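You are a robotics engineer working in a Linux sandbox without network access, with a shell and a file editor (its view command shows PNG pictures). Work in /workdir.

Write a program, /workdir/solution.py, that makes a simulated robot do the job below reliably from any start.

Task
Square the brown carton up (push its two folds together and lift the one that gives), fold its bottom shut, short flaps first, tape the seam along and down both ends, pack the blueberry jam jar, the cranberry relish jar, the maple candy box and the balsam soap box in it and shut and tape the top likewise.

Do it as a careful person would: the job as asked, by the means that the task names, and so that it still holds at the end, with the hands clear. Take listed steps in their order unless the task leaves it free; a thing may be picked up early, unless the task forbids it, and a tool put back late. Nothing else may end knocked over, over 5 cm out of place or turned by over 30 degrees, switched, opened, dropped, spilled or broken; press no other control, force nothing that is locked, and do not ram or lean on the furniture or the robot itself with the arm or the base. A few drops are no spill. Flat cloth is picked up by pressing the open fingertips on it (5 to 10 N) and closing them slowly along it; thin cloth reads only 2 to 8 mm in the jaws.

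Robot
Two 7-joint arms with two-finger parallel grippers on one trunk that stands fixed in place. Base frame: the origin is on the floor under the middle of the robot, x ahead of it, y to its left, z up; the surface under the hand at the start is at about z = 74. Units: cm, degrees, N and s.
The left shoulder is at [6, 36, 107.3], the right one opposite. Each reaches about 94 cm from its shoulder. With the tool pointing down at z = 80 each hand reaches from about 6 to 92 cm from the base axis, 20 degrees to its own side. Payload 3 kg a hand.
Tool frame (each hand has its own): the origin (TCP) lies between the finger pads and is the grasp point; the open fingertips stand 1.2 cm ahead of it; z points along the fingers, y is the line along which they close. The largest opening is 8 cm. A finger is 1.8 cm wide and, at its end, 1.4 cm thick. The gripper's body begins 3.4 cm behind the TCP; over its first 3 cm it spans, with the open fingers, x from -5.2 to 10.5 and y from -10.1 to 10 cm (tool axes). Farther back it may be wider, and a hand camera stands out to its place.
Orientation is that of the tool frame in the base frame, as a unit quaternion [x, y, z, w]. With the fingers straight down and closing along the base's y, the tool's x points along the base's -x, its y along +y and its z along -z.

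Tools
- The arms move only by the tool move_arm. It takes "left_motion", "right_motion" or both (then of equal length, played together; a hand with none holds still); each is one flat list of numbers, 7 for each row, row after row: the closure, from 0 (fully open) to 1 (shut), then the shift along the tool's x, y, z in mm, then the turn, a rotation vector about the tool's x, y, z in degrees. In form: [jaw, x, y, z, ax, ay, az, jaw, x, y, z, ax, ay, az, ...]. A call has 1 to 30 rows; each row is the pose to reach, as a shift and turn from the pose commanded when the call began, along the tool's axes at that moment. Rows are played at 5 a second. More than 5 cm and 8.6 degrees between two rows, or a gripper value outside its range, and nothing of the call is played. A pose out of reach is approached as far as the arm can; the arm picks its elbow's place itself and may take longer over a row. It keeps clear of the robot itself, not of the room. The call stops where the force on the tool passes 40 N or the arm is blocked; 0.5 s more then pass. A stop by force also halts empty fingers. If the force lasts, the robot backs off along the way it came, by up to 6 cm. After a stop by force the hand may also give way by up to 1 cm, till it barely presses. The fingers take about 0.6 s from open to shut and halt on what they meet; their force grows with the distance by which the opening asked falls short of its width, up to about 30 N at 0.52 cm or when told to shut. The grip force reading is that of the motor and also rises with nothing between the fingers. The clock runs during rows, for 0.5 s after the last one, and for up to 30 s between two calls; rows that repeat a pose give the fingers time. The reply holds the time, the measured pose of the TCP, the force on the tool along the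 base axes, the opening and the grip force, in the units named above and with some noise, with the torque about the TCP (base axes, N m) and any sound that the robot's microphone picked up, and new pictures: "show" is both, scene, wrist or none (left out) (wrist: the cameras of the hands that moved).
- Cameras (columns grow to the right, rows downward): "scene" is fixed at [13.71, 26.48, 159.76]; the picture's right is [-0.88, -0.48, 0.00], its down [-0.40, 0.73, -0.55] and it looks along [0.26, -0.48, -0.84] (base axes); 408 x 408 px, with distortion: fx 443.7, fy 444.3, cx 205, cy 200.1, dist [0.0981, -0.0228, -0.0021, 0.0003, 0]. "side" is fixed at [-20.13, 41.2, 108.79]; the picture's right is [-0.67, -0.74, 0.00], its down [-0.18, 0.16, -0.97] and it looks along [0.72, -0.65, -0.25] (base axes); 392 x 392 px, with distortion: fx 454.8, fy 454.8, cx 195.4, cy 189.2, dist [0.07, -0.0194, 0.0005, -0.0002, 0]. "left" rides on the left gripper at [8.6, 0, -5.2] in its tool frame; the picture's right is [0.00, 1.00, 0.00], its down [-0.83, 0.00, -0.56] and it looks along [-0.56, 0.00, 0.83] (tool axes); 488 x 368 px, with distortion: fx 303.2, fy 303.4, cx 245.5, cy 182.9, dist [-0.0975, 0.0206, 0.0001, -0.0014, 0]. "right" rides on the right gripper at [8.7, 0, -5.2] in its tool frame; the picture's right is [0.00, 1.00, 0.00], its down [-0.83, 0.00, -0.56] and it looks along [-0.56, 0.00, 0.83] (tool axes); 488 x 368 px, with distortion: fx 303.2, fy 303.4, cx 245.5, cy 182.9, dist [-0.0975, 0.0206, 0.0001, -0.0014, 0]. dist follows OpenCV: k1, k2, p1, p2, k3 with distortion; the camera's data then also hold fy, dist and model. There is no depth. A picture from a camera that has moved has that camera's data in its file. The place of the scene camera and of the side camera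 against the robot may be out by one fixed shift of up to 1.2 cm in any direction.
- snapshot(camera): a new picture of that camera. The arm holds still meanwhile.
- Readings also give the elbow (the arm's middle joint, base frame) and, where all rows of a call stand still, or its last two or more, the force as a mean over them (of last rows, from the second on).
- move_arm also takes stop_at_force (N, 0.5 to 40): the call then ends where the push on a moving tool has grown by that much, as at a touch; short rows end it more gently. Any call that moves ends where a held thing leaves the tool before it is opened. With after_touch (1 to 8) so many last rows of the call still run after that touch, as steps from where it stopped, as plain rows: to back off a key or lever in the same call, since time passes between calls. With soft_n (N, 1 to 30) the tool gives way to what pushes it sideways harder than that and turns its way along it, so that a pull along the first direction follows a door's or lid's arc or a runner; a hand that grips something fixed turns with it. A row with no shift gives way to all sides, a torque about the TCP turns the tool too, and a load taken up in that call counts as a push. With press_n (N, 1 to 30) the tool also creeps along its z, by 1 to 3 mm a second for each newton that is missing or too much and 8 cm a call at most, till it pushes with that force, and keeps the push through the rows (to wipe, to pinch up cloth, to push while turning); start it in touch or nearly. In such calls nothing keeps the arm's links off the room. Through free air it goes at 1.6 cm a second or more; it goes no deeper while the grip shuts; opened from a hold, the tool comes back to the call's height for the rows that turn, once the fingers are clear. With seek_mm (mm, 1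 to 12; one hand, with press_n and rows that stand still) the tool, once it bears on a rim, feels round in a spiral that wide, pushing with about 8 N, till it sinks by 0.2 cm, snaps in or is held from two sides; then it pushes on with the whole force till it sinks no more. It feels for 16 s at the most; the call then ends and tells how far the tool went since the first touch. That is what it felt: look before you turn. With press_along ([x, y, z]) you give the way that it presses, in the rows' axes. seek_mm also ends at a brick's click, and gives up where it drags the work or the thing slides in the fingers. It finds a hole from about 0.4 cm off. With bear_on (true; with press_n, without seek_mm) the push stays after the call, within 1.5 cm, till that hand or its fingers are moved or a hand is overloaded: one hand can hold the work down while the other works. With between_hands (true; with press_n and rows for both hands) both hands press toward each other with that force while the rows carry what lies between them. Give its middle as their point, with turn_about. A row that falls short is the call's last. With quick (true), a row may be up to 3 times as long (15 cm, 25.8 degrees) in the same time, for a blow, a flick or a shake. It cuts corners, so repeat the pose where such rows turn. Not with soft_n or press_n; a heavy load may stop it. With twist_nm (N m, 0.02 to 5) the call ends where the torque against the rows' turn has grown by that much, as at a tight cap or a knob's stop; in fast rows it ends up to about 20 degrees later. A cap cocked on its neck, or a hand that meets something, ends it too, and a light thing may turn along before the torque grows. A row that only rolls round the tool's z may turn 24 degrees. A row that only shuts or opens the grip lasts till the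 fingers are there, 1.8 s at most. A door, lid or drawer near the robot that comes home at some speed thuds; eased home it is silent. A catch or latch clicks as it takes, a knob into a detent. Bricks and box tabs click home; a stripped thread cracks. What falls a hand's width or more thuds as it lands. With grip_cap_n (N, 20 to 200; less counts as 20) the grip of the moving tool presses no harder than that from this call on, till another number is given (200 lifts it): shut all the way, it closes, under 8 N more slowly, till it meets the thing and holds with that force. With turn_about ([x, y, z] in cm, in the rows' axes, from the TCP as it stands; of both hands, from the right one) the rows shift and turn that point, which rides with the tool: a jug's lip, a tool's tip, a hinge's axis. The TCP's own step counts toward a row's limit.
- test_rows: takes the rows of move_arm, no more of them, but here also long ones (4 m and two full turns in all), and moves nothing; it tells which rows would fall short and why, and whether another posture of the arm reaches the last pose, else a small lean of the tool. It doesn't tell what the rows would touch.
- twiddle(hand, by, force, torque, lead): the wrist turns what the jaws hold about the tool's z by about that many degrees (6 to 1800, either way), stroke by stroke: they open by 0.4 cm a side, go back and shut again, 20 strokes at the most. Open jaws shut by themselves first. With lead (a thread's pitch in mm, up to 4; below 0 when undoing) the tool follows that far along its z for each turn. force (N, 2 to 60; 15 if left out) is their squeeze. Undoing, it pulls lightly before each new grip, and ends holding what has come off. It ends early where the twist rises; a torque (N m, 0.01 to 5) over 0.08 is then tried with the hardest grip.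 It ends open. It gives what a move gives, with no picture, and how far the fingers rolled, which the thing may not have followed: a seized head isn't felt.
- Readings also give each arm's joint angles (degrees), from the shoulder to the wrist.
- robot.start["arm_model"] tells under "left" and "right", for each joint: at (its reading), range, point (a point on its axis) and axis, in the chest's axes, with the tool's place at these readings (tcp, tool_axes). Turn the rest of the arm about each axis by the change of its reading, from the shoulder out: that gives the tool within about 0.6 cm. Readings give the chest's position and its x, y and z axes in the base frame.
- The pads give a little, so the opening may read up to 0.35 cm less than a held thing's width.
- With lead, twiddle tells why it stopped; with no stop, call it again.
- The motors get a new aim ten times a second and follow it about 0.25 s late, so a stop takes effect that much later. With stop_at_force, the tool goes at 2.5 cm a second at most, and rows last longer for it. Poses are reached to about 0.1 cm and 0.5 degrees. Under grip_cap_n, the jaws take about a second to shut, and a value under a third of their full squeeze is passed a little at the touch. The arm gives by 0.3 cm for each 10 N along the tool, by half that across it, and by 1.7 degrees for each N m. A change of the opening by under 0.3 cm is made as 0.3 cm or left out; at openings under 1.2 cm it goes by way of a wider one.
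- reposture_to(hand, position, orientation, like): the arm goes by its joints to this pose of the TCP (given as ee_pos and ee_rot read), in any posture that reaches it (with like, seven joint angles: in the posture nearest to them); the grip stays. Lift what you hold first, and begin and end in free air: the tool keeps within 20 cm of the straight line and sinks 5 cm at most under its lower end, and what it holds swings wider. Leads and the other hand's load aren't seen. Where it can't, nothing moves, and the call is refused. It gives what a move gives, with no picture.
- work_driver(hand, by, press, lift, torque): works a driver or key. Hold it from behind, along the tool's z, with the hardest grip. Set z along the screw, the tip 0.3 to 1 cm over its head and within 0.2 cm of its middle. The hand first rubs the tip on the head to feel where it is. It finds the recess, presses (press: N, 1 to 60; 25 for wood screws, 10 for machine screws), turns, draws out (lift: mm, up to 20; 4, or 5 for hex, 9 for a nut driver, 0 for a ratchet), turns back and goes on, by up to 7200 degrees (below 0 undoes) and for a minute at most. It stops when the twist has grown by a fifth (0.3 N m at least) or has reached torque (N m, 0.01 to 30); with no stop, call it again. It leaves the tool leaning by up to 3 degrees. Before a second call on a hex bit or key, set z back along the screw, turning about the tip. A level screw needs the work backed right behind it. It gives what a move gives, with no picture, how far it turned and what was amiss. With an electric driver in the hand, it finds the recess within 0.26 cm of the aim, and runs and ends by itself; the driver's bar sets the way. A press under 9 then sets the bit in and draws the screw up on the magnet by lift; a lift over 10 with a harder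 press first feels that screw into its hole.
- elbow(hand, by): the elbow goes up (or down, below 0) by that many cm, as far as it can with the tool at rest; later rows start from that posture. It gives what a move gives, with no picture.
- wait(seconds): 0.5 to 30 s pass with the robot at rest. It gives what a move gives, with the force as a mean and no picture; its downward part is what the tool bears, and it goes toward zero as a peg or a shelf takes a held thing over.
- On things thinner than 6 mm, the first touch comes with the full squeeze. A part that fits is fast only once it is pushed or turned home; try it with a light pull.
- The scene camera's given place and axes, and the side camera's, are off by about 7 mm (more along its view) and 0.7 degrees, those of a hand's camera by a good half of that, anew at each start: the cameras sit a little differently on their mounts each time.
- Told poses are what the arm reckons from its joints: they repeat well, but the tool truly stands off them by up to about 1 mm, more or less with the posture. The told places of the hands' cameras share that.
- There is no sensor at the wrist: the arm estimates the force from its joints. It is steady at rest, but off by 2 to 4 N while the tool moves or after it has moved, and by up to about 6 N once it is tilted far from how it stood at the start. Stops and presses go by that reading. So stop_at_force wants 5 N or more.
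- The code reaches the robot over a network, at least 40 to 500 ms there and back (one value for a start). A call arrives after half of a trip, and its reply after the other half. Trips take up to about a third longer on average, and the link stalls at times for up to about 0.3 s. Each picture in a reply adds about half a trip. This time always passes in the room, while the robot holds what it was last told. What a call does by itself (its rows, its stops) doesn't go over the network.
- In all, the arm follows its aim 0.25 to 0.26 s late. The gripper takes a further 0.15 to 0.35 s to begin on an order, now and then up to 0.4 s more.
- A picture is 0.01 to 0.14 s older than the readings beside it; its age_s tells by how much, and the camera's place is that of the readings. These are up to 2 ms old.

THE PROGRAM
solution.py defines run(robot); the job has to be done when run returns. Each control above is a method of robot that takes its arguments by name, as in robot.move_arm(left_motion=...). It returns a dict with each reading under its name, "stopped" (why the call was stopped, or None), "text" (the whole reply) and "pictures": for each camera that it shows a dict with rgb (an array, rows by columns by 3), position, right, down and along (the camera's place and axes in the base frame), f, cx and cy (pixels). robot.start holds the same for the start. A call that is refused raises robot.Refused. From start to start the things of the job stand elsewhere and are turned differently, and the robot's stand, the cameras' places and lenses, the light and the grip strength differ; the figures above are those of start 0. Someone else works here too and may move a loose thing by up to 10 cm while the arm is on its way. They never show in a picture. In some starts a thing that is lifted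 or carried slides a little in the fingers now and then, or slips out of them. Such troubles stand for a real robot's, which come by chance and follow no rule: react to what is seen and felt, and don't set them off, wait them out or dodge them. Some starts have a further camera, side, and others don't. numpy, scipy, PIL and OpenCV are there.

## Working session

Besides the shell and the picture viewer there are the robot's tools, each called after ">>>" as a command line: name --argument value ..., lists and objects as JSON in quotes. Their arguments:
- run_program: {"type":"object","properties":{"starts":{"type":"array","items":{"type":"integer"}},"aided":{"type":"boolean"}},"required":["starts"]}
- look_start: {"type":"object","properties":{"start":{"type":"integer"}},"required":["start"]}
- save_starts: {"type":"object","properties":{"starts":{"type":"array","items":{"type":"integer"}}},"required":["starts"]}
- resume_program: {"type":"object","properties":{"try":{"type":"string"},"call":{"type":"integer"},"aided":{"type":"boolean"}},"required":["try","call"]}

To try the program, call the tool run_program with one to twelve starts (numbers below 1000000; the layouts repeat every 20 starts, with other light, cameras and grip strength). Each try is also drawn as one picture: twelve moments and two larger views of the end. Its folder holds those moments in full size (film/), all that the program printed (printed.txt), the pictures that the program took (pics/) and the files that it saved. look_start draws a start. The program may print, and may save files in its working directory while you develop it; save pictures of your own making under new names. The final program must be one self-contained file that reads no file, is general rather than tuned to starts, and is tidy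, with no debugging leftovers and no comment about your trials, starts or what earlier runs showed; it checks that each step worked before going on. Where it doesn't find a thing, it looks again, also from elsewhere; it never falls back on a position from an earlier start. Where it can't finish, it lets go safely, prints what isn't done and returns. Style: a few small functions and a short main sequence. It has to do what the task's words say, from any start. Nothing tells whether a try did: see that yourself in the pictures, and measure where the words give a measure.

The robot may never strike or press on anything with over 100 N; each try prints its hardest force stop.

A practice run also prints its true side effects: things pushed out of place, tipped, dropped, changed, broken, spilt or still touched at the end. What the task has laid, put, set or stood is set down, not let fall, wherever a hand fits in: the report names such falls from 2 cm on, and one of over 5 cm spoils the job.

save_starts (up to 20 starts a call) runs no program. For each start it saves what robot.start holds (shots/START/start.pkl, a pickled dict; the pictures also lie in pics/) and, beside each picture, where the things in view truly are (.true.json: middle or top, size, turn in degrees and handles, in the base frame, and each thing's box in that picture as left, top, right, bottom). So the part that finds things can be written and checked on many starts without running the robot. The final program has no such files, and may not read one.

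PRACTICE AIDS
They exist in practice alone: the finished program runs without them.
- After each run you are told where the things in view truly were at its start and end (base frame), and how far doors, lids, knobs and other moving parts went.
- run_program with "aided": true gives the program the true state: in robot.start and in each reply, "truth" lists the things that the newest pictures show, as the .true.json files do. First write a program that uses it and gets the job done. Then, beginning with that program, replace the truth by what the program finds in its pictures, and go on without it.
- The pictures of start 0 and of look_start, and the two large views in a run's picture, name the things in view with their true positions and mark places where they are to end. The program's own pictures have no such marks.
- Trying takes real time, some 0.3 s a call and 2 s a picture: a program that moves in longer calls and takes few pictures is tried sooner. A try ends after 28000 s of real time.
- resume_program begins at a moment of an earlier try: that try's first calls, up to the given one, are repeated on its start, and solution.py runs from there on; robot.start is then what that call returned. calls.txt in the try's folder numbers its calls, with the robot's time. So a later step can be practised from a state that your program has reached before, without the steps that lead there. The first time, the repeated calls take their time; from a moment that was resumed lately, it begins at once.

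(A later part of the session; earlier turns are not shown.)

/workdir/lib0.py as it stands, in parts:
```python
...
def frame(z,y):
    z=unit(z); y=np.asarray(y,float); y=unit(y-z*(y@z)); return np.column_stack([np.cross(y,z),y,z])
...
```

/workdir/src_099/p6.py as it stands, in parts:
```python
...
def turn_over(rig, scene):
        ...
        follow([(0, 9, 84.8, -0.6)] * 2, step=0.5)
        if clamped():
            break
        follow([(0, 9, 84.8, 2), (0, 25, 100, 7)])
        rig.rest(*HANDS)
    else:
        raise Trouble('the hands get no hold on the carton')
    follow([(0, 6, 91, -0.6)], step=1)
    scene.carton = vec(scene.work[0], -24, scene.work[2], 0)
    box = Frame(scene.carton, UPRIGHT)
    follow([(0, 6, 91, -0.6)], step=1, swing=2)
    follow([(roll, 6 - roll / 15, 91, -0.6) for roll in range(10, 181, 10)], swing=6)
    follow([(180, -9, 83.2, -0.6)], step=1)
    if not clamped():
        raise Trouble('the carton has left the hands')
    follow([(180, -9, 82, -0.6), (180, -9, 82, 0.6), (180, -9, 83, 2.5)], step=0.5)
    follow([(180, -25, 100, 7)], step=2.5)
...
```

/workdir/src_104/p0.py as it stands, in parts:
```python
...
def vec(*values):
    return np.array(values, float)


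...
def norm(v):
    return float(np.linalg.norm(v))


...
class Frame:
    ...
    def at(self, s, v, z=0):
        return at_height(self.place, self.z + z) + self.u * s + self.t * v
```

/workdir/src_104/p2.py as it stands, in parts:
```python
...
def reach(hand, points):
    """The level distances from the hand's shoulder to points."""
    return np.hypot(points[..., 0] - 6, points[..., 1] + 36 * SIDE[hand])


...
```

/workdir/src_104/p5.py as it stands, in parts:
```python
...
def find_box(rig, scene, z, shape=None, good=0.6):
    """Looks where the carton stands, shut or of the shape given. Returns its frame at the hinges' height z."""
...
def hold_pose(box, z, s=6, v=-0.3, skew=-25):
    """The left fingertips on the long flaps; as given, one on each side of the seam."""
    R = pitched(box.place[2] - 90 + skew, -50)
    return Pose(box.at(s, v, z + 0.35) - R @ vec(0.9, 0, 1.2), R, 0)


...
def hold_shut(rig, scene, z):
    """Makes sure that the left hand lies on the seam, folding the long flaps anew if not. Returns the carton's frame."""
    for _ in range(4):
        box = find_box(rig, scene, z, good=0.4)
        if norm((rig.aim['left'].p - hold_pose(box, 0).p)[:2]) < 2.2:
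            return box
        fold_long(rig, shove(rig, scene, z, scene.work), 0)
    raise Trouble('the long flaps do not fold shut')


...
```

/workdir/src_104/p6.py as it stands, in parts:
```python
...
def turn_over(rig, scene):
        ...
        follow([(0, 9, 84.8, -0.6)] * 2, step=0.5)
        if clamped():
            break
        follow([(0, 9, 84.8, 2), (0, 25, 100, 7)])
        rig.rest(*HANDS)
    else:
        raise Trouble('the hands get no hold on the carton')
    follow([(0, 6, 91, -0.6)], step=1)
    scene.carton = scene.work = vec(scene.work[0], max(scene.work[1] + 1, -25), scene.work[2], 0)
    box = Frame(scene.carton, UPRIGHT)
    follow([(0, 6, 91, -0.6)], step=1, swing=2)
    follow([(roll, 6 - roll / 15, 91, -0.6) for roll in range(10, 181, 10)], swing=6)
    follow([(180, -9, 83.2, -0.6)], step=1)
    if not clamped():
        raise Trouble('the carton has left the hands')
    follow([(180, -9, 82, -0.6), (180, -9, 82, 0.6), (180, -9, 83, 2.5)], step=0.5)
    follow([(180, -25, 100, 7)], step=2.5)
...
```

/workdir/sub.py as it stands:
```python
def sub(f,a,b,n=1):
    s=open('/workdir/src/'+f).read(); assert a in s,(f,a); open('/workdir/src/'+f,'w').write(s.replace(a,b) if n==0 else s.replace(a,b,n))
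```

```bash
cd /workdir; grep -h "^edge 4" runs/*/log.txt | cut -c1-50 | sort | uniq -c
python3 - <<'E'
from sub import sub
sub('p5.py','''    """Makes sure that the left hand lies on the seam, folding the long flaps anew if not. Returns the carton's frame."""
    for _ in range(4):
        box = find_box(rig, scene, z, good=0.4)
        if norm((rig.aim['left'].p - hold_pose(box, 0).p)[:2]) < 2.2:
''','''    """Sees to it that the left hand lies on the seam and the gun can get round the left end. Returns the carton's frame."""
    for _ in range(4):
        box = find_box(rig, scene, z, good=0.4)
        if norm((rig.aim['left'].p - hold_pose(box, 0).p)[:2]) < 2.2 and reach('right', box.at(-11.35, 0)) < 51.6:
''')
sub('p6.py','scene.carton = scene.work = vec(','scene.carton = vec(')
E
./mkf.sh
```

```text
     10 edge 41.5 work [  47.    -29.7  -117.58    0.  ] {
      1 edge 41.5 work [  48.  -30. -102.    0.] {'left': 
      1 edge 41.5 work [ 50.5  -31.19 -90.     0.  ] {'lef
      1 edge 41.5 work [ 50.5  -31.24 -90.     0.  ] {'lef
      1 edge 41.5 work [ 50.5 -33.  -90.    0. ] {'left': 
      2 edge 42.5 work [  48.    -30.7  -118.98    0.  ] {
1476 ../solution.py
87ba688f843545f9b7ebb155d037af19  ../solution.py
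python3.13: No module named pyflakes
```

>>> run_program --starts '[606,612,613,614,615,616,617,618,619,626,646,666]'

```text
start 606: the program ran to its end; ended at 275 s after 120 calls; force stops 0; side effects: none; picture: runs/106_start606/film.png
truly, at the start (base frame, cm): brown carton middle [61.3, -20.5, 74.2], turned -106.0 degrees; blueberry jam jar middle [73.5, 4.1, 76.8], turned 84.0 degrees; brown carton inside top [56.5, -19.1, 81.8], turned -106.0 degrees; cranberry relish jar middle [73.7, 13.9, 76.8], turned -109.0 degrees; maple candy box middle [60.0, 3.6, 75.5], turned 170.0 degrees; balsam soap box middle [55.7, 18.0, 75.5], turned 60.0 degrees; brown carton back wall middle [57.2, -34.9, 75.1], turned to 178.0 degrees (shut 90.0, open 0.0); brown carton back top flap middle [66.3, -37.5, 75.1], turned to 0.0 degrees (shut 90.0, open 0.0); brown carton back bottom flap middle [48.2, -32.4, 75.1], turned to 0.0 degrees (shut 90.0, open 0.0); brown carton right bottom flap middle [47.6, -35.8, 74.4], turned to -0.0 degrees (shut 90.0, open 0.0); brown carton front top flap middle [70.3, -23.0, 74.2], turned to 0.0 degrees (shut 90.0, open 0.0); red tape gun middle [65.4, -55.4, 76.9], turned 10.0 degrees; brown carton left wall middle [62.3, -17.1, 74.8], turned to 2.0 degrees (shut 90.0, open 0.0); brown carton left top flap middle [70.9, -19.5, 74.8], turned to 0.0 degrees (shut 90.0, open 0.0); brown carton front bottom flap middle [52.3, -17.9, 74.2], turned to 0.0 degrees (shut 90.0, open 0.0); brown carton left bottom flap middle [53.6, -14.7, 74.8], turned to 0.0 degrees (shut 90.0, open 0.0)
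truly, at the end (base frame, cm): brown carton middle [48.2, -17.1, 87.1], turned -91.0 degrees; blueberry jam jar middle [73.5, 4.1, 76.8], turned 84.0 degrees; brown carton inside top [55.8, -17.1, 92.1], turned -91.0 degrees; cranberry relish jar middle [73.7, 13.9, 76.8], turned -109.0 degrees; maple candy box middle [68.0, 24.9, 75.5], turned 170.0 degrees; balsam soap box middle [55.7, 18.0, 75.5], turned 60.0 degrees; brown carton right bottom flap middle [55.7, -29.0, 96.1], turned to 0.0 degrees (shut 90.0, open 0.0); brown carton left bottom flap middle [55.9, -6.6, 96.1], turned to -0.7 degrees (shut 90.0, open 0.0); brown carton right wall middle [55.7, -29.0, 87.1], turned to 84.9 degrees (shut 90.0, open 0.0); brown carton left wall middle [55.9, -6.6, 87.1], turned to 84.9 degrees (shut 90.0, open 0.0); red tape gun middle [61.8, -59.0, 76.9], turned 10.0 degrees; brown carton front bottom flap middle [48.2, -17.1, 96.5], turned to 0.1 degrees (shut 90.0, open 0.0); brown carton right top flap middle [55.7, -29.0, 78.2], turned to -0.1 degrees (shut 90.0, open 0.0); brown carton back bottom flap middle [63.4, -18.5, 96.5], turned to 0.1 degrees (shut 90.0, open 0.0); brown carton left top flap middle [55.9, -6.6, 78.2], turned to 0.0 degrees (shut 90.0, open 0.0)
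truly, parts that move: brown carton back wall turns from 90 (shut) to 0 (open) degrees: 178 at the start, 45 to 178 on the way, 95.1 at the end; brown carton back top flap turns from 90 (shut) to 0 (open) degrees: 0 at the start, 0 to 0.5 on the way, 0.5 at the end; brown carton back bottom flap turns from 90 (shut) to 0 (open) degrees: 0 at the start, 0 to 0.1 on the way, 0.1 at the end; brown carton right bottom flap turns from 90 (shut) to 0 (open) degrees: -0 at the start, -0 to -0 on the way, 0 at the end; brown carton front top flap turns from 90 (shut) to 0 (open) degrees: 0 at the start, 0 to 0.3 on the way, 0.2 at the end; brown carton left wall turns from 90 (shut) to 0 (open) degrees: 2 at the start, 2 to 135 on the way, 84.9 at the end; brown carton left top flap turns from 90 (shut) to 0 (open) degrees: 0 at the start, 0 to 0 on the way, 0 at the end; brown carton front bottom flap turns from 90 (shut) to 0 (open) degrees: 0 at the start, 0 to 0.1 on the way, 0.1 at the end
Stopped: the carton does not stand on end. Not done: stand it bottom up, make its corners square, shut and tape its bottom, turn it over, open its top, pack the goods, shut and tape its top, put the tape gun back.

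start 612: the program ran to its end; ended at 974 s after 365 calls; force stops 0; side effects: none; picture: runs/106_start612/film.png
truly, at the start (base frame, cm): brown carton middle [48.3, -18.5, 74.2], turned -91.0 degrees; blueberry jam jar middle [58.9, 3.1, 76.8], turned -84.0 degrees; brown carton inside top [43.4, -18.5, 81.8], turned -91.0 degrees; cranberry relish jar middle [53.5, 14.2, 76.8], turned -173.0 degrees; maple candy box middle [38.9, -0.7, 75.5], turned -167.0 degrees; balsam soap box middle [41.1, 15.6, 75.5], turned -128.0 degrees; brown carton back top flap middle [57.6, -33.6, 75.1], turned to 0.0 degrees (shut 90.0, open 0.0); brown carton back wall middle [48.2, -33.5, 75.1], turned to 178.0 degrees (shut 90.0, open 0.0); brown carton right top flap middle [57.1, -37.1, 74.4], turned to -0.0 degrees (shut 90.0, open 0.0); brown carton right wall middle [48.1, -37.0, 74.4], turned to 2.0 degrees (shut 90.0, open 0.0); brown carton back bottom flap middle [38.8, -33.4, 75.1], turned to 0.0 degrees (shut 90.0, open 0.0); brown carton front top flap middle [57.7, -18.6, 74.2], turned to 0.0 degrees (shut 90.0, open 0.0); brown carton right bottom flap middle [39.1, -36.9, 74.4], turned to -0.0 degrees (shut 90.0, open 0.0); brown carton left top flap middle [57.4, -15.1, 74.8], turned to 0.0 degrees (shut 90.0, open 0.0); brown carton left wall middle [48.4, -15.0, 74.8], turned to 2.0 degrees (shut 90.0, open 0.0); carton leaflet middle [78.5, -17.0, 87.3], turned -76.0 degrees
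truly, at the end (base frame, cm): brown carton middle [49.1, -27.2, 79.7], turned -112.0 degrees; blueberry jam jar middle [38.8, -22.8, 77.1], turned 14.0 degrees; brown carton inside top [42.0, -24.3, 74.8], turned -112.0 degrees; cranberry relish jar middle [45.4, -25.3, 77.1], turned 106.0 degrees; maple candy box middle [37.6, -29.9, 76.2], turned 163.0 degrees; balsam soap box middle [42.7, -17.1, 76.2], turned -28.0 degrees; red tape gun middle [50.8, -61.9, 76.9], turned 26.0 degrees; brown carton right top flap middle [39.5, -30.9, 84.8], turned to 91.6 degrees (shut 90.0, open 0.0); brown carton right wall middle [37.8, -34.4, 79.7], turned to 92.2 degrees (shut 90.0, open 0.0); brown carton front top flap middle [45.6, -25.8, 85.3], turned to 90.3 degrees (shut 90.0, open 0.0); brown carton back top flap middle [38.7, -22.3, 85.3], turned to 90.4 degrees (shut 90.0, open 0.0); brown carton right bottom flap middle [39.5, -30.9, 74.5], turned to 89.7 degrees (shut 90.0, open 0.0)
truly, parts that move: brown carton back top flap turns from 90 (shut) to 0 (open) degrees: 0 at the start, -163.5 to 90.5 on the way, 90.4 at the end; brown carton back wall turns from 90 (shut) to 0 (open) degrees: 178 at the start, 45 to 178 on the way, 87.8 at the end; brown carton right top flap turns from 90 (shut) to 0 (open) degrees: -0 at the start, -161.8 to 154.8 on the way, 91.6 at the end; brown carton right wall turns from 90 (shut) to 0 (open) degrees: 2 at the start, 2 to 135 on the way, 92.2 at the end; brown carton back bottom flap turns from 90 (shut) to 0 (open) degrees: 0 at the start, 0 to 90.4 on the way, 90 at the end; brown carton front top flap turns from 90 (shut) to 0 (open) degrees: 0 at the start, -157.4 to 90.4 on the way, 90.3 at the end; brown carton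 right bottom flap turns from 90 (shut) to 0 (open) degrees: -0 at the start, -0.1 to 156.1 on the way, 89.7 at the end; brown carton left top flap turns from 90 (shut) to 0 (open) degrees: 0 at the start, -159.5 to 151.6 on the way, 92.7 at the end
The carton is packed and taped at its bottom and top.

start 613: the program ran to its end; ended at 1145 s after 474 calls; force stops 1, the hardest at 40 N; side effects: none; picture: runs/106_start613/film.png
truly, at the start (base frame, cm): brown carton middle [41.9, -29.7, 74.2], turned -62.0 degrees; blueberry jam jar middle [59.5, -5.6, 76.8], turned -173.0 degrees; brown carton inside top [37.5, -32.1, 81.8], turned -62.0 degrees; cranberry relish jar middle [56.8, 9.3, 76.8], turned -96.0 degrees; maple candy box middle [38.3, -6.7, 75.5], turned 148.0 degrees; balsam soap box middle [43.2, 3.9, 75.5], turned -96.0 degrees; brown carton back bottom flap middle [40.7, -47.3, 75.1], turned to 0.0 degrees (shut 90.0, open 0.0); brown carton back wall middle [49.0, -42.9, 75.1], turned to 178.0 degrees (shut 90.0, open 0.0); brown carton front bottom flap middle [33.6, -34.2, 74.2], turned to 0.0 degrees (shut 90.0, open 0.0); brown carton left bottom flap middle [32.3, -30.9, 74.8], turned to 0.0 degrees (shut 90.0, open 0.0); brown carton right bottom flap middle [42.7, -50.3, 74.4], turned to -0.0 degrees (shut 90.0, open 0.0); brown carton left wall middle [40.2, -26.6, 74.8], turned to 2.0 degrees (shut 90.0, open 0.0); brown carton back top flap middle [57.3, -38.4, 75.1], turned to 0.0 degrees (shut 90.0, open 0.0); brown carton front top flap middle [50.1, -25.3, 74.2], turned to 0.0 degrees (shut 90.0, open 0.0); brown carton left top flap middle [48.1, -22.3, 74.8], turned to 0.0 degrees (shut 90.0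, open 0.0); red tape gun middle [46.7, -63.8, 76.9], turned 19.0 degrees
truly, at the end (base frame, cm): brown carton middle [49.3, -27.6, 79.7], turned -112.0 degrees; blueberry jam jar middle [38.8, -23.0, 77.1], turned -63.0 degrees; brown carton inside top [42.2, -24.7, 74.8], turned -112.0 degrees; cranberry relish jar middle [45.2, -25.9, 77.1], turned -176.0 degrees; maple candy box middle [37.8, -30.3, 76.2], turned 164.0 degrees; balsam soap box middle [43.1, -17.6, 76.2], turned -29.0 degrees; red tape gun middle [47.8, -63.3, 76.9], turned 18.0 degrees; brown carton right top flap middle [39.7, -31.3, 84.9], turned to 90.7 degrees (shut 90.0, open 0.0); brown carton right wall middle [38.1, -34.8, 79.7], turned to 92.2 degrees (shut 90.0, open 0.0); brown carton front top flap middle [45.8, -26.2, 85.3], turned to 90.3 degrees (shut 90.0, open 0.0); brown carton back top flap middle [38.9, -22.7, 85.3], turned to 90.4 degrees (shut 90.0, open 0.0); brown carton right bottom flap middle [39.7, -31.3, 74.5], turned to 89.7 degrees (shut 90.0, open 0.0)
truly, parts that move: brown carton back bottom flap turns from 90 (shut) to 0 (open) degrees: 0 at the start, 0 to 90.4 on the way, 90 at the end; brown carton back wall turns from 90 (shut) to 0 (open) degrees: 178 at the start, 45 to 178 on the way, 87.8 at the end; brown carton front bottom flap turns from 90 (shut) to 0 (open) degrees: 0 at the start, 0 to 90.4 on the way, 90 at the end; brown carton left bottom flap turns from 90 (shut) to 0 (open) degrees: 0 at the start, -0.4 to 150.1 on the way, 89.7 at the end; brown carton right bottom flap turns from 90 (shut) to 0 (open) degrees: -0 at the start, -0 to 153.8 on the way, 89.7 at the end; brown carton left wall turns from 90 (shut) to 0 (open) degrees: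 2 at the start, 2 to 135 on the way, 92.2 at the end; brown carton back top flap turns from 90 (shut) to 0 (open) degrees: 0 at the start, -162.5 to 90.4 on the way, 90.4 at the end; brown carton front top flap turns from 90 (shut) to 0 (open) degrees: 0 at the start, -161 to 90.4 on the way, 90.3 at the end
the tape gun slipped; it is taken up again
The carton is packed and taped at its bottom and top.

start 614: the program ran to its end; ended at 787 s after 334 calls; force stops 0; side effects: balsam soap box was let fall 2 cm into its place; picture: runs/106_start614/film.png
truly, at the start (base frame, cm): brown carton middle [47.6, -17.6, 74.2], turned -94.0 degrees; blueberry jam jar middle [63.4, 6.1, 76.8], turned 159.0 degrees; brown carton inside top [42.7, -17.3, 81.8], turned -94.0 degrees; cranberry relish jar middle [64.2, 14.7, 76.8], turned -90.0 degrees; maple candy box middle [42.0, 3.3, 75.5], turned -137.0 degrees; balsam soap box middle [44.9, 17.2, 75.5], turned -153.0 degrees; brown carton back top flap middle [55.8, -33.3, 75.1], turned to 0.0 degrees (shut 90.0, open 0.0); brown carton back wall middle [46.5, -32.6, 75.1], turned to 178.0 degrees (shut 90.0, open 0.0); brown carton right top flap middle [55.2, -36.8, 74.4], turned to -0.0 degrees (shut 90.0, open 0.0); brown carton right wall middle [46.2, -36.1, 74.4], turned to 2.0 degrees (shut 90.0, open 0.0); brown carton front top flap middle [57.0, -18.3, 74.2], turned to 0.0 degrees (shut 90.0, open 0.0); brown carton back bottom flap middle [37.1, -31.9, 75.1], turned to 0.0 degrees (shut 90.0, open 0.0); brown carton right bottom flap middle [37.2, -35.4, 74.4], turned to -0.0 degrees (shut 90.0, open 0.0); brown carton left top flap middle [56.8, -14.8, 74.8], turned to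 0.0 degrees (shut 90.0, open 0.0); brown carton left wall middle [47.9, -14.1, 74.8], turned to 2.0 degrees (shut 90.0, open 0.0); red tape gun middle [53.2, -55.3, 76.9], turned 25.0 degrees
truly, at the end (base frame, cm): brown carton middle [49.3, -26.6, 79.7], turned -110.0 degrees; blueberry jam jar middle [38.8, -22.6, 77.1], turned -93.0 degrees; brown carton inside top [42.1, -24.0, 74.8], turned -110.0 degrees; cranberry relish jar middle [45.0, -24.7, 77.1], turned -171.0 degrees; maple candy box middle [38.0, -29.8, 76.2], turned 167.0 degrees; balsam soap box middle [42.5, -16.9, 76.2], turned -26.0 degrees; red tape gun middle [53.7, -55.0, 76.9], turned 26.0 degrees; brown carton right top flap middle [39.8, -30.7, 84.8], turned to 91.0 degrees (shut 90.0, open 0.0); brown carton right wall middle [38.4, -34.3, 79.7], turned to 92.3 degrees (shut 90.0, open 0.0); brown carton front top flap middle [45.7, -25.3, 85.3], turned to 90.3 degrees (shut 90.0, open 0.0); brown carton back top flap middle [38.6, -22.2, 85.3], turned to 90.4 degrees (shut 90.0, open 0.0); brown carton right bottom flap middle [39.8, -30.7, 74.5], turned to 89.7 degrees (shut 90.0, open 0.0)
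truly, parts that move: brown carton back top flap turns from 90 (shut) to 0 (open) degrees: 0 at the start, -159.6 to 90.4 on the way, 90.4 at the end; brown carton back wall turns from 90 (shut) to 0 (open) degrees: 178 at the start, 45 to 178 on the way, 87.7 at the end; brown carton right top flap turns from 90 (shut) to 0 (open) degrees: -0 at the start, -161.4 to 154.3 on the way, 91 at the end; brown carton right wall turns from 90 (shut) to 0 (open) degrees: 2 at the start, 2 to 135 on the way, 92.3 at the end; brown carton front top flap turns from 90 (shut) to 0 (open) degrees: 0 at the start, -158.3 to 90.4 on the way, 90.3 at the end; brown carton back bottom flap turns from 90 (shut) to 0 (open) degrees: 0 at the start, 0 to 90.5 on the way, 90 at the end; brown carton right bottom flap turns from 90 (shut) to 0 (open) degrees: -0 at the start, -0.2 to 156 on the way, 89.7 at the end; brown carton left top flap turns from 90 (shut) to 0 (open) degrees: 0 at the start, -159.8 to 155.4 on the way, 92.8 at the end
The carton is packed and taped at its bottom and top.

start 615: the program ran to its end; ended at 1038 s after 433 calls; force stops 0; side effects: none; picture: runs/106_start615/film.png
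truly, at the start (base frame, cm): brown carton middle [48.3, -14.9, 74.2], turned -69.0 degrees; blueberry jam jar middle [56.4, 11.4, 76.8], turned -106.0 degrees; brown carton inside top [43.6, -16.7, 81.8], turned -69.0 degrees; cranberry relish jar middle [52.5, 21.4, 76.8], turned 79.0 degrees; maple candy box middle [42.3, 9.9, 75.5], turned -136.0 degrees; balsam soap box middle [40.4, 23.8, 75.5], turned 1.0 degrees; carton leaflet middle [80.1, -12.5, 87.3], turned -78.0 degrees; brown carton back top flap middle [62.4, -25.5, 75.1], turned to 0.0 degrees (shut 90.0, open 0.0); brown carton front top flap middle [57.0, -11.5, 74.2], turned to 0.0 degrees (shut 90.0, open 0.0); brown carton right top flap middle [63.3, -28.9, 74.4], turned to -0.0 degrees (shut 90.0, open 0.0); brown carton left top flap middle [55.4, -8.4, 74.8], turned to 0.0 degrees (shut 90.0, open 0.0); brown carton back wall middle [53.6, -28.9, 75.1], turned to 178.0 degrees (shut 90.0, open 0.0); brown carton right wall middle [54.9, -32.2, 74.4], turned to 2.0 degrees (shut 90.0, open 0.0); brown carton left wall middle [47.0, -11.6, 74.8], turned to 2.0 degrees (shut 90.0, open 0.0); brown carton back bottom flap middle [44.9, -32.2, 75.1], turned to 0.0 degrees (shut 90.0, open 0.0); brown carton front bottom flap middle [39.5, -18.2, 74.2], turned to 0.0 degrees (shut 90.0, open 0.0)
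truly, at the end (base frame, cm): brown carton middle [49.2, -27.2, 79.7], turned -113.0 degrees; blueberry jam jar middle [39.0, -22.4, 77.1], turned -3.0 degrees; brown carton inside top [42.2, -24.2, 74.8], turned -113.0 degrees; cranberry relish jar middle [45.3, -25.1, 77.1], turned -7.0 degrees; maple candy box middle [37.6, -29.5, 76.2], turned -18.0 degrees; balsam soap box middle [43.3, -17.0, 76.2], turned -28.0 degrees; red tape gun middle [46.9, -50.2, 76.9], turned 13.0 degrees; brown carton right top flap middle [39.6, -30.8, 84.8], turned to 92.1 degrees (shut 90.0, open 0.0); brown carton right wall middle [37.9, -34.3, 79.7], turned to 92.2 degrees (shut 90.0, open 0.0); brown carton front top flap middle [45.7, -25.7, 85.3], turned to 90.3 degrees (shut 90.0, open 0.0); brown carton back top flap middle [38.8, -22.2, 85.3], turned to 90.5 degrees (shut 90.0, open 0.0); brown carton right bottom flap middle [39.6, -30.8, 74.5], turned to 89.7 degrees (shut 90.0, open 0.0)
truly, parts that move: brown carton back top flap turns from 90 (shut) to 0 (open) degrees: 0 at the start, -163.5 to 90.5 on the way, 90.5 at the end; brown carton front top flap turns from 90 (shut) to 0 (open) degrees: 0 at the start, -161.8 to 90.4 on the way, 90.3 at the end; brown carton right top flap turns from 90 (shut) to 0 (open) degrees: -0 at the start, -161.4 to 152.4 on the way, 92.1 at the end; brown carton left top flap turns from 90 (shut) to 0 (open) degrees: 0 at the start, -157.6 to 159.9 on the way, 97.5 at the end; brown carton back wall turns from 90 (shut) to 0 (open) degrees: 178 at the start, 45 to 178 on the way, 87.8 at the end; brown carton right wall turns from 90 (shut) to 0 (open) degrees: 2 at the start, 2 to 135 on the way, 92.2 at the end; brown carton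 left wall turns from 90 (shut) to 0 (open) degrees: 2 at the start, 2 to 135 on the way, 92.2 at the end; brown carton back bottom flap turns from 90 (shut) to 0 (open) degrees: 0 at the start, 0 to 90.4 on the way, 90 at the end
the maple candy box slipped; it is taken up again
the tape gun slipped; it is taken up again
The carton is packed and taped at its bottom and top.

start 616: the program ran to its end; ended at 962 s after 428 calls; force stops 0; side effects: none; picture: runs/106_start616/film.png
truly, at the start (base frame, cm): brown carton middle [44.4, -17.5, 74.2], turned -93.0 degrees; blueberry jam jar middle [59.0, -2.4, 76.8], turned 32.0 degrees; brown carton inside top [39.5, -17.2, 81.8], turned -93.0 degrees; cranberry relish jar middle [56.4, 17.1, 76.8], turned -167.0 degrees; maple candy box middle [44.2, 0.7, 75.5], turned -15.0 degrees; balsam soap box middle [47.0, 11.8, 75.5], turned -48.0 degrees; brown carton back top flap middle [53.0, -32.9, 75.1], turned to 0.0 degrees (shut 90.0, open 0.0); brown carton right top flap middle [52.4, -36.4, 74.4], turned to -0.0 degrees (shut 90.0, open 0.0); brown carton back wall middle [43.6, -32.4, 75.1], turned to 178.0 degrees (shut 90.0, open 0.0); brown carton right wall middle [43.4, -36.0, 74.4], turned to 2.0 degrees (shut 90.0, open 0.0); carton leaflet middle [82.0, -26.5, 87.3], turned -90.0 degrees; brown carton front top flap middle [53.8, -18.0, 74.2], turned to 0.0 degrees (shut 90.0, open 0.0); red tape gun middle [49.5, -59.5, 76.9], turned 10.0 degrees; brown carton left top flap middle [53.6, -14.4, 74.8], turned to 0.0 degrees (shut 90.0, open 0.0); brown carton back bottom flap middle [34.2, -31.9, 75.1], turned to 0.0 degrees (shut 90.0, open 0.0); brown carton right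 bottom flap middle [34.5, -35.5, 74.4], turned to -0.0 degrees (shut 90.0, open 0.0)
truly, at the end (base frame, cm): brown carton middle [48.8, -27.4, 79.7], turned -108.0 degrees; blueberry jam jar middle [37.7, -23.7, 77.1], turned 128.0 degrees; brown carton inside top [41.5, -24.9, 74.8], turned -108.0 degrees; cranberry relish jar middle [45.1, -25.7, 77.1], turned 113.0 degrees; maple candy box middle [37.9, -30.9, 76.2], turned 167.0 degrees; balsam soap box middle [42.3, -17.8, 76.2], turned -24.0 degrees; red tape gun middle [49.6, -59.8, 76.9], turned 9.0 degrees; brown carton right top flap middle [39.4, -31.7, 84.8], turned to 91.8 degrees (shut 90.0, open 0.0); brown carton right wall middle [38.1, -35.3, 79.7], turned to 92.2 degrees (shut 90.0, open 0.0); brown carton front top flap middle [45.2, -26.2, 85.3], turned to 90.3 degrees (shut 90.0, open 0.0); brown carton back top flap middle [38.1, -23.2, 85.3], turned to 90.4 degrees (shut 90.0, open 0.0); brown carton right bottom flap middle [39.4, -31.7, 74.5], turned to 89.7 degrees (shut 90.0, open 0.0)
truly, parts that move: brown carton back top flap turns from 90 (shut) to 0 (open) degrees: 0 at the start, -161.3 to 90.4 on the way, 90.4 at the end; brown carton right top flap turns from 90 (shut) to 0 (open) degrees: -0 at the start, -162.3 to 155.1 on the way, 91.8 at the end; brown carton back wall turns from 90 (shut) to 0 (open) degrees: 178 at the start, 45 to 178 on the way, 87.8 at the end; brown carton right wall turns from 90 (shut) to 0 (open) degrees: 2 at the start, 2 to 135 on the way, 92.2 at the end; brown carton front top flap turns from 90 (shut) to 0 (open) degrees: 0 at the start, -154.8 to 90.4 on the way, 90.3 at the end; brown carton left top flap turns from 90 (shut) to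 0 (open) degrees: 0 at the start, -160.8 to 154.2 on the way, 91.3 at the end; brown carton back bottom flap turns from 90 (shut) to 0 (open) degrees: 0 at the start, 0 to 90.4 on the way, 90 at the end; brown carton right bottom flap turns from 90 (shut) to 0 (open) degrees: -0 at the start, -0 to 155.1 on the way, 89.7 at the end
the tape gun slipped; it is taken up again
The carton is packed and taped at its bottom and top.

start 617: the program ran to its end; ended at 952 s after 381 calls; force stops 0; side effects: none; picture: runs/106_start617/film.png
truly, at the start (base frame, cm): brown carton middle [50.9, -10.3, 74.2], turned -104.0 degrees; blueberry jam jar middle [52.6, 10.0, 76.8], turned -164.0 degrees; brown carton inside top [46.1, -9.2, 81.8], turned -104.0 degrees; cranberry relish jar middle [59.3, 26.6, 76.8], turned -134.0 degrees; maple candy box middle [40.5, 9.2, 75.5], turned -102.0 degrees; balsam soap box middle [44.3, 22.0, 75.5], turned 72.0 degrees; brown carton back wall middle [47.4, -24.9, 75.1], turned to 178.0 degrees (shut 90.0, open 0.0); brown carton right wall middle [46.6, -28.4, 74.4], turned to 2.0 degrees (shut 90.0, open 0.0); brown carton back top flap middle [56.6, -27.1, 75.1], turned to 0.0 degrees (shut 90.0, open 0.0); brown carton back bottom flap middle [38.3, -22.7, 75.1], turned to 0.0 degrees (shut 90.0, open 0.0); brown carton right bottom flap middle [37.9, -26.2, 74.4], turned to -0.0 degrees (shut 90.0, open 0.0); brown carton left wall middle [51.8, -6.9, 74.8], turned to 2.0 degrees (shut 90.0, open 0.0); brown carton front top flap middle [60.1, -12.5, 74.2], turned to 0.0 degrees (shut 90.0, open 0.0); brown carton front bottom flap middle [41.8, -8.1, 74.2], turned to 0.0 degrees (shut 90.0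, open 0.0); brown carton left top flap middle [60.5, -9.0, 74.8], turned to 0.0 degrees (shut 90.0, open 0.0); brown carton left bottom flap middle [43.0, -4.8, 74.8], turned to 0.0 degrees (shut 90.0, open 0.0)
truly, at the end (base frame, cm): brown carton middle [49.6, -26.2, 79.7], turned -110.0 degrees; blueberry jam jar middle [39.1, -21.9, 77.1], turned -59.0 degrees; brown carton inside top [42.4, -23.5, 74.8], turned -110.0 degrees; cranberry relish jar middle [45.5, -24.5, 77.1], turned 135.0 degrees; maple candy box middle [38.3, -29.3, 76.2], turned -15.0 degrees; balsam soap box middle [43.6, -16.2, 76.2], turned 153.0 degrees; red tape gun middle [49.4, -49.6, 76.9], turned 17.0 degrees; brown carton right top flap middle [40.1, -30.2, 84.7], turned to 93.3 degrees (shut 90.0, open 0.0); brown carton right wall middle [38.6, -33.7, 79.7], turned to 92.2 degrees (shut 90.0, open 0.0); brown carton front top flap middle [46.0, -24.9, 85.3], turned to 90.3 degrees (shut 90.0, open 0.0); brown carton back top flap middle [39.0, -21.6, 85.3], turned to 90.5 degrees (shut 90.0, open 0.0); brown carton right bottom flap middle [40.1, -30.2, 74.5], turned to 89.7 degrees (shut 90.0, open 0.0)
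truly, parts that move: brown carton back wall turns from 90 (shut) to 0 (open) degrees: 178 at the start, 45 to 178 on the way, 87.8 at the end; brown carton right wall turns from 90 (shut) to 0 (open) degrees: 2 at the start, 2 to 135 on the way, 92.2 at the end; brown carton back top flap turns from 90 (shut) to 0 (open) degrees: 0 at the start, -162.8 to 90.5 on the way, 90.5 at the end; brown carton back bottom flap turns from 90 (shut) to 0 (open) degrees: 0 at the start, 0 to 90.4 on the way, 90 at the end; brown carton right bottom flap turns from 90 (shut) to 0 (open) degrees: -0 at the start, -0 to 155.2 on the way, 89.7 at the end; brown carton left wall turns from 90 (shut) to 0 (open) degrees: 2 at the start, 2 to 135 on the way, 92.2 at the end; brown carton front top flap turns from 90 (shut) to 0 (open) degrees: 0 at the start, -161.1 to 90.4 on the way, 90.3 at the end; brown carton front bottom flap turns from 90 (shut) to 0 (open) degrees: 0 at the start, 0 to 90.4 on the way, 90 at the end
The carton is packed and taped at its bottom and top.

start 618: the program ran to its end; ended at 882 s after 368 calls; force stops 0; side effects: none; picture: runs/106_start618/film.png
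truly, at the start (base frame, cm): brown carton middle [43.0, -14.0, 74.2], turned -90.0 degrees; blueberry jam jar middle [47.3, 7.7, 76.8], turned 122.0 degrees; brown carton inside top [38.0, -14.0, 81.8], turned -90.0 degrees; cranberry relish jar middle [54.3, 16.1, 76.8], turned 85.0 degrees; maple candy box middle [31.4, 5.7, 75.5], turned -172.0 degrees; balsam soap box middle [31.8, 14.7, 75.5], turned 115.0 degrees; carton leaflet middle [77.0, -21.5, 87.3], turned -90.0 degrees; brown carton back top flap middle [52.4, -29.0, 75.1], turned to 0.0 degrees (shut 90.0, open 0.0); brown carton right top flap middle [52.0, -32.5, 74.4], turned to -0.0 degrees (shut 90.0, open 0.0); brown carton back wall middle [43.0, -29.0, 75.1], turned to 178.0 degrees (shut 90.0, open 0.0); brown carton front top flap middle [52.4, -14.0, 74.2], turned to 0.0 degrees (shut 90.0, open 0.0); brown carton right wall middle [43.0, -32.5, 74.4], turned to 2.0 degrees (shut 90.0, open 0.0); brown carton left top flap middle [52.0, -10.5, 74.8], turned to 0.0 degrees (shut 90.0, open 0.0); brown carton left wall middle [43.0, -10.5, 74.8], turned to 2.0 degrees (shut 90.0, open 0.0); brown carton back bottom flap middle [33.6, -29.0, 75.1], turned to 0.0 degrees (shut 90.0, open 0.0); red tape gun middle [44.5, -54.5, 76.9], turned 10.0 degrees
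truly, at the end (base frame, cm): brown carton middle [49.2, -27.3, 79.7], turned -111.0 degrees; blueberry jam jar middle [38.5, -23.2, 77.1], turned -130.0 degrees; brown carton inside top [42.0, -24.5, 74.8], turned -111.0 degrees; cranberry relish jar middle [45.6, -25.7, 77.1], turned 6.0 degrees; maple candy box middle [37.7, -30.2, 76.2], turned -16.0 degrees; balsam soap box middle [43.2, -17.4, 76.2], turned 151.0 degrees; red tape gun middle [44.9, -54.6, 76.9], turned 10.0 degrees; brown carton right top flap middle [39.6, -31.2, 84.9], turned to 90.9 degrees (shut 90.0, open 0.0); brown carton right wall middle [38.1, -34.7, 79.7], turned to 92.3 degrees (shut 90.0, open 0.0); brown carton front top flap middle [45.6, -25.9, 85.3], turned to 90.3 degrees (shut 90.0, open 0.0); brown carton back top flap middle [38.7, -22.6, 85.3], turned to 90.4 degrees (shut 90.0, open 0.0)
truly, parts that move: brown carton back top flap turns from 90 (shut) to 0 (open) degrees: 0 at the start, -163.5 to 90.4 on the way, 90.4 at the end; brown carton right top flap turns from 90 (shut) to 0 (open) degrees: -0 at the start, -163 to 154.4 on the way, 90.9 at the end; brown carton back wall turns from 90 (shut) to 0 (open) degrees: 178 at the start, 45 to 178 on the way, 87.7 at the end; brown carton front top flap turns from 90 (shut) to 0 (open) degrees: 0 at the start, -157.4 to 90.4 on the way, 90.3 at the end; brown carton right wall turns from 90 (shut) to 0 (open) degrees: 2 at the start, 2 to 135 on the way, 92.3 at the end; brown carton left top flap turns from 90 (shut) to 0 (open) degrees: 0 at the start, -160.4 to 152 on the way, 90.6 at the end; brown carton left wall turns from 90 (shut) to 0 (open) degrees: 2 at the start, 2 to 135 on the way, 92.3 at the end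; brown carton back bottom flap turns from 90 (shut) to 0 (open) degrees: 0 at the start, 0 to 90.4 on the way, 90 at the end
The carton is packed and taped at its bottom and top.

start 619: the program ran to its end; ended at 863 s after 376 calls; force stops 0; side effects: balsam soap box was let fall 2 cm into its place; picture: runs/106_start619/film.png
truly, at the start (base frame, cm): brown carton middle [54.5, -25.5, 74.2], turned -100.0 degrees; blueberry jam jar middle [60.2, -6.7, 76.8], turned 143.0 degrees; brown carton inside top [49.6, -24.6, 81.8], turned -100.0 degrees; cranberry relish jar middle [58.0, 5.1, 76.8], turned 168.0 degrees; maple candy box middle [42.6, -2.1, 75.5], turned 170.0 degrees; balsam soap box middle [43.2, 7.8, 75.5], turned -155.0 degrees; brown carton back bottom flap middle [42.6, -38.6, 75.1], turned to 0.0 degrees (shut 90.0, open 0.0); brown carton front bottom flap middle [45.3, -23.8, 74.2], turned to 0.0 degrees (shut 90.0, open 0.0); brown carton left bottom flap middle [46.2, -20.4, 74.8], turned to 0.0 degrees (shut 90.0, open 0.0); brown carton back wall middle [51.9, -40.2, 75.1], turned to 178.0 degrees (shut 90.0, open 0.0); brown carton right bottom flap middle [42.4, -42.1, 74.4], turned to -0.0 degrees (shut 90.0, open 0.0); brown carton left wall middle [55.1, -22.0, 74.8], turned to 2.0 degrees (shut 90.0, open 0.0); brown carton right wall middle [51.3, -43.7, 74.4], turned to 2.0 degrees (shut 90.0, open 0.0); brown carton back top flap middle [61.1, -41.9, 75.1], turned to 0.0 degrees (shut 90.0, open 0.0); brown carton front top flap middle [63.7, -27.1, 74.2], turned to 0.0 degrees (shut 90.0, open 0.0); brown carton left top flap middle [64.0, -23.6, 74.8], turned to 0.0 degrees (shut 90.0, open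 0.0)
truly, at the end (base frame, cm): brown carton middle [49.5, -26.7, 79.7], turned -108.0 degrees; blueberry jam jar middle [38.3, -23.0, 77.1], turned -101.0 degrees; brown carton inside top [42.2, -24.3, 74.8], turned -108.0 degrees; cranberry relish jar middle [45.4, -25.3, 77.1], turned 100.0 degrees; maple candy box middle [38.2, -30.2, 76.2], turned 168.0 degrees; balsam soap box middle [42.7, -17.0, 76.2], turned -22.0 degrees; red tape gun middle [52.5, -60.7, 76.9], turned 3.0 degrees; brown carton right top flap middle [40.2, -31.1, 84.7], turned to 93.7 degrees (shut 90.0, open 0.0); brown carton right wall middle [38.8, -34.6, 79.7], turned to 92.4 degrees (shut 90.0, open 0.0); brown carton front top flap middle [45.9, -25.5, 85.3], turned to 90.3 degrees (shut 90.0, open 0.0); brown carton back top flap middle [38.7, -22.5, 85.3], turned to 90.4 degrees (shut 90.0, open 0.0); brown carton right bottom flap middle [40.2, -31.1, 74.5], turned to 89.7 degrees (shut 90.0, open 0.0)
truly, parts that move: brown carton back bottom flap turns from 90 (shut) to 0 (open) degrees: 0 at the start, 0 to 90.4 on the way, 90 at the end; brown carton front bottom flap turns from 90 (shut) to 0 (open) degrees: 0 at the start, 0 to 90.4 on the way, 90 at the end; brown carton left bottom flap turns from 90 (shut) to 0 (open) degrees: 0 at the start, -0.4 to 155.1 on the way, 89.7 at the end; brown carton back wall turns from 90 (shut) to 0 (open) degrees: 178 at the start, 45 to 178 on the way, 87.6 at the end; brown carton right bottom flap turns from 90 (shut) to 0 (open) degrees: -0 at the start, -0.3 to 152.4 on the way, 89.7 at the end; brown carton left wall turns from 90 (shut) to 0 (open) degrees: 2 at the start, 2 to 135 on the way, 92.4 at the end; brown carton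 right wall turns from 90 (shut) to 0 (open) degrees: 2 at the start, 2 to 135 on the way, 92.4 at the end; brown carton back top flap turns from 90 (shut) to 0 (open) degrees: 0 at the start, -160 to 90.4 on the way, 90.4 at the end
The carton is packed and taped at its bottom and top.

start 626: the program ran to its end; ended at 1077 s after 423 calls; force stops 0; side effects: balsam soap box was let fall 2 cm into its place; picture: runs/106_start626/film.png
truly, at the start (base frame, cm): brown carton middle [61.3, -20.5, 74.2], turned -106.0 degrees; blueberry jam jar middle [73.5, 4.1, 76.8], turned 84.0 degrees; brown carton inside top [56.5, -19.1, 81.8], turned -106.0 degrees; cranberry relish jar middle [73.7, 13.9, 76.8], turned -109.0 degrees; maple candy box middle [60.0, 3.6, 75.5], turned 170.0 degrees; balsam soap box middle [55.7, 18.0, 75.5], turned 60.0 degrees; brown carton front bottom flap middle [52.3, -17.9, 74.2], turned to 0.0 degrees (shut 90.0, open 0.0); brown carton left bottom flap middle [53.6, -14.7, 74.8], turned to 0.0 degrees (shut 90.0, open 0.0); brown carton back bottom flap middle [48.2, -32.4, 75.1], turned to 0.0 degrees (shut 90.0, open 0.0); brown carton left wall middle [62.3, -17.1, 74.8], turned to 2.0 degrees (shut 90.0, open 0.0); brown carton back wall middle [57.2, -34.9, 75.1], turned to 178.0 degrees (shut 90.0, open 0.0); brown carton right bottom flap middle [47.6, -35.8, 74.4], turned to -0.0 degrees (shut 90.0, open 0.0); brown carton right wall middle [56.3, -38.3, 74.4], turned to 2.0 degrees (shut 90.0, open 0.0); brown carton front top flap middle [70.3, -23.0, 74.2], turned to 0.0 degrees (shut 90.0, open 0.0); brown carton left top flap middle [70.9, -19.5, 74.8], turned to 0.0 degrees (shut 90.0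, open 0.0); brown carton back top flap middle [66.3, -37.5, 75.1], turned to 0.0 degrees (shut 90.0, open 0.0)
truly, at the end (base frame, cm): brown carton middle [54.3, -29.0, 79.7], turned -119.0 degrees; blueberry jam jar middle [44.8, -23.2, 77.1], turned 179.0 degrees; brown carton inside top [47.6, -25.2, 74.8], turned -119.0 degrees; cranberry relish jar middle [50.4, -26.6, 77.1], turned 158.0 degrees; maple candy box middle [42.4, -30.2, 76.2], turned 157.0 degrees; balsam soap box middle [49.8, -18.3, 76.2], turned 145.0 degrees; brown carton right top flap middle [44.3, -31.5, 84.8], turned to 91.5 degrees (shut 90.0, open 0.0); brown carton right wall middle [42.3, -34.7, 79.7], turned to 92.2 degrees (shut 90.0, open 0.0); brown carton front top flap middle [51.0, -27.1, 85.3], turned to 90.4 degrees (shut 90.0, open 0.0); red tape gun middle [66.1, -55.4, 76.9], turned 10.0 degrees; brown carton back top flap middle [44.5, -22.8, 85.3], turned to 90.4 degrees (shut 90.0, open 0.0); brown carton right bottom flap middle [44.3, -31.5, 74.5], turned to 89.7 degrees (shut 90.0, open 0.0)
truly, parts that move: brown carton front bottom flap turns from 90 (shut) to 0 (open) degrees: 0 at the start, 0 to 90.4 on the way, 90 at the end; brown carton left bottom flap turns from 90 (shut) to 0 (open) degrees: 0 at the start, -0.2 to 154.5 on the way, 89.7 at the end; brown carton back bottom flap turns from 90 (shut) to 0 (open) degrees: 0 at the start, 0 to 90.4 on the way, 90 at the end; brown carton left wall turns from 90 (shut) to 0 (open) degrees: 2 at the start, 2 to 135 on the way, 92.2 at the end; brown carton back wall turns from 90 (shut) to 0 (open) degrees: 178 at the start, 45 to 178 on the way, 87.8 at the end; brown carton right bottom flap turns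 from 90 (shut) to 0 (open) degrees: -0 at the start, -0 to 155.8 on the way, 89.7 at the end; brown carton right wall turns from 90 (shut) to 0 (open) degrees: 2 at the start, 2 to 135 on the way, 92.2 at the end; brown carton front top flap turns from 90 (shut) to 0 (open) degrees: 0 at the start, -160.6 to 90.5 on the way, 90.4 at the end
the tape gun slipped; it is taken up again
The carton is packed and taped at its bottom and top.

start 646: the program ran to its end; ended at 1110 s after 432 calls; force stops 0; side effects: none; picture: runs/106_start646/film.png
truly, at the start (base frame, cm): brown carton middle [61.3, -20.5, 74.2], turned -106.0 degrees; blueberry jam jar middle [73.5, 4.1, 76.8], turned 84.0 degrees; brown carton inside top [56.5, -19.1, 81.8], turned -106.0 degrees; cranberry relish jar middle [73.7, 13.9, 76.8], turned -109.0 degrees; maple candy box middle [60.0, 3.6, 75.5], turned 170.0 degrees; balsam soap box middle [55.7, 18.0, 75.5], turned 60.0 degrees; brown carton back wall middle [57.2, -34.9, 75.1], turned to 178.0 degrees (shut 90.0, open 0.0); brown carton back bottom flap middle [48.2, -32.4, 75.1], turned to 0.0 degrees (shut 90.0, open 0.0); brown carton right wall middle [56.3, -38.3, 74.4], turned to 2.0 degrees (shut 90.0, open 0.0); brown carton back top flap middle [66.3, -37.5, 75.1], turned to 0.0 degrees (shut 90.0, open 0.0); brown carton left wall middle [62.3, -17.1, 74.8], turned to 2.0 degrees (shut 90.0, open 0.0); brown carton right bottom flap middle [47.6, -35.8, 74.4], turned to -0.0 degrees (shut 90.0, open 0.0); brown carton front bottom flap middle [52.3, -17.9, 74.2], turned to 0.0 degrees (shut 90.0, open 0.0); brown carton left bottom flap middle [53.6, -14.7, 74.8], turned to 0.0 degrees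 (shut 90.0, open 0.0); brown carton right top flap middle [64.9, -40.7, 74.4], turned to -0.0 degrees (shut 90.0, open 0.0); brown carton front top flap middle [70.3, -23.0, 74.2], turned to 0.0 degrees (shut 90.0, open 0.0)
truly, at the end (base frame, cm): brown carton middle [53.8, -28.7, 79.7], turned -117.0 degrees; blueberry jam jar middle [43.7, -23.3, 77.1], turned -179.0 degrees; brown carton inside top [46.9, -25.2, 74.8], turned -117.0 degrees; cranberry relish jar middle [50.4, -26.5, 77.1], turned 161.0 degrees; maple candy box middle [42.7, -30.4, 76.2], turned 159.0 degrees; balsam soap box middle [49.1, -18.0, 76.2], turned 145.0 degrees; brown carton right top flap middle [43.8, -31.6, 84.8], turned to 92.1 degrees (shut 90.0, open 0.0); brown carton right wall middle [41.9, -34.9, 79.7], turned to 91.9 degrees (shut 90.0, open 0.0); brown carton front top flap middle [50.4, -27.0, 85.3], turned to 90.4 degrees (shut 90.0, open 0.0); red tape gun middle [65.9, -55.2, 76.9], turned 10.0 degrees; brown carton back top flap middle [43.7, -23.0, 85.3], turned to 90.5 degrees (shut 90.0, open 0.0); brown carton right bottom flap middle [43.8, -31.6, 74.5], turned to 89.7 degrees (shut 90.0, open 0.0)
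truly, parts that move: brown carton back wall turns from 90 (shut) to 0 (open) degrees: 178 at the start, 45 to 178 on the way, 88.1 at the end; brown carton back bottom flap turns from 90 (shut) to 0 (open) degrees: 0 at the start, 0 to 90.5 on the way, 90 at the end; brown carton right wall turns from 90 (shut) to 0 (open) degrees: 2 at the start, 2 to 135 on the way, 91.9 at the end; brown carton back top flap turns from 90 (shut) to 0 (open) degrees: 0 at the start, -165.3 to 90.5 on the way, 90.5 at the end; brown carton left wall turns from 90 (shut) to 0 (open) degrees: 2 at the start, 2 to 135 on the way, 91.9 at the end; brown carton right bottom flap turns from 90 (shut) to 0 (open) degrees: -0 at the start, -0.1 to 151.4 on the way, 89.7 at the end; brown carton front bottom flap turns from 90 (shut) to 0 (open) degrees: 0 at the start, 0 to 90.4 on the way, 90 at the end; brown carton left bottom flap turns from 90 (shut) to 0 (open) degrees: 0 at the start, -1.1 to 156 on the way, 89.7 at the end
the tape gun slipped; it is taken up again
the tape gun slipped; it is taken up again
The carton is packed and taped at its bottom and top.

start 666: the program ran to its end; ended at 1063 s after 369 calls; force stops 0; side effects: none; picture: runs/106_start666/film.png
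truly, at the start (base frame, cm): brown carton middle [61.3, -20.5, 74.2], turned -106.0 degrees; blueberry jam jar middle [73.5, 4.1, 76.8], turned 84.0 degrees; brown carton inside top [56.5, -19.1, 81.8], turned -106.0 degrees; cranberry relish jar middle [73.7, 13.9, 76.8], turned -109.0 degrees; maple candy box middle [60.0, 3.6, 75.5], turned 170.0 degrees; balsam soap box middle [55.7, 18.0, 75.5], turned 60.0 degrees; brown carton back bottom flap middle [48.2, -32.4, 75.1], turned to 0.0 degrees (shut 90.0, open 0.0); brown carton right bottom flap middle [47.6, -35.8, 74.4], turned to -0.0 degrees (shut 90.0, open 0.0); brown carton back wall middle [57.2, -34.9, 75.1], turned to 178.0 degrees (shut 90.0, open 0.0); brown carton right wall middle [56.3, -38.3, 74.4], turned to 2.0 degrees (shut 90.0, open 0.0); brown carton front bottom flap middle [52.3, -17.9, 74.2], turned to 0.0 degrees (shut 90.0, open 0.0); brown carton left bottom flap middle [53.6, -14.7, 74.8], turned to 0.0 degrees (shut 90.0, open 0.0); brown carton left wall middle [62.3, -17.1, 74.8], turned to 2.0 degrees (shut 90.0, open 0.0); brown carton back top flap middle [66.3, -37.5, 75.1], turned to 0.0 degrees (shut 90.0, open 0.0); brown carton right top flap middle [64.9, -40.7, 74.4], turned to -0.0 degrees (shut 90.0, open 0.0); brown carton front top flap middle [70.3, -23.0, 74.2], turned to 0.0 degrees (shut 90.0, open 0.0)
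truly, at the end (base frame, cm): brown carton middle [51.2, -27.5, 79.7], turned -122.0 degrees; blueberry jam jar middle [42.1, -21.6, 77.1], turned 177.0 degrees; brown carton inside top [44.7, -23.5, 74.8], turned -122.0 degrees; cranberry relish jar middle [47.8, -25.3, 77.2], turned 154.0 degrees; maple candy box middle [39.9, -28.8, 76.2], turned 155.0 degrees; balsam soap box middle [47.0, -16.7, 76.2], turned 144.0 degrees; brown carton front top flap middle [54.5, -29.5, 85.8], turned to -83.3 degrees (shut 90.0, open 0.0); brown carton right top flap middle [39.6, -31.8, 81.3], turned to 160.5 degrees (shut 90.0, open 0.0); brown carton right wall middle [38.9, -32.8, 79.7], turned to 91.6 degrees (shut 90.0, open 0.0); red tape gun middle [65.7, -55.4, 76.9], turned 10.0 degrees; brown carton right bottom flap middle [41.0, -29.6, 74.5], turned to 89.7 degrees (shut 90.0, open 0.0)
truly, parts that move: brown carton back bottom flap turns from 90 (shut) to 0 (open) degrees: 0 at the start, 0 to 90.4 on the way, 90 at the end; brown carton right bottom flap turns from 90 (shut) to 0 (open) degrees: -0 at the start, -0 to 155.8 on the way, 89.7 at the end; brown carton back wall turns from 90 (shut) to 0 (open) degrees: 178 at the start, 45 to 178 on the way, 88.4 at the end; brown carton right wall turns from 90 (shut) to 0 (open) degrees: 2 at the start, 2 to 135 on the way, 91.6 at the end; brown carton front bottom flap turns from 90 (shut) to 0 (open) degrees: 0 at the start, 0 to 90.5 on the way, 90 at the end; brown carton left bottom flap turns from 90 (shut) to 0 (open) degrees: 0 at the start, -0.3 to 151.7 on the way, 89.7 at the end; brown carton left wall turns from 90 (shut) to 0 (open) degrees: 2 at the start, 2 to 135 on the way, 91.6 at the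 end; brown carton back top flap turns from 90 (shut) to 0 (open) degrees: 0 at the start, -162.4 to 3.1 on the way, -85.9 at the end
Stopped: the flaps do not fold shut. Not done: shut and tape its top, put the tape gun back.
```

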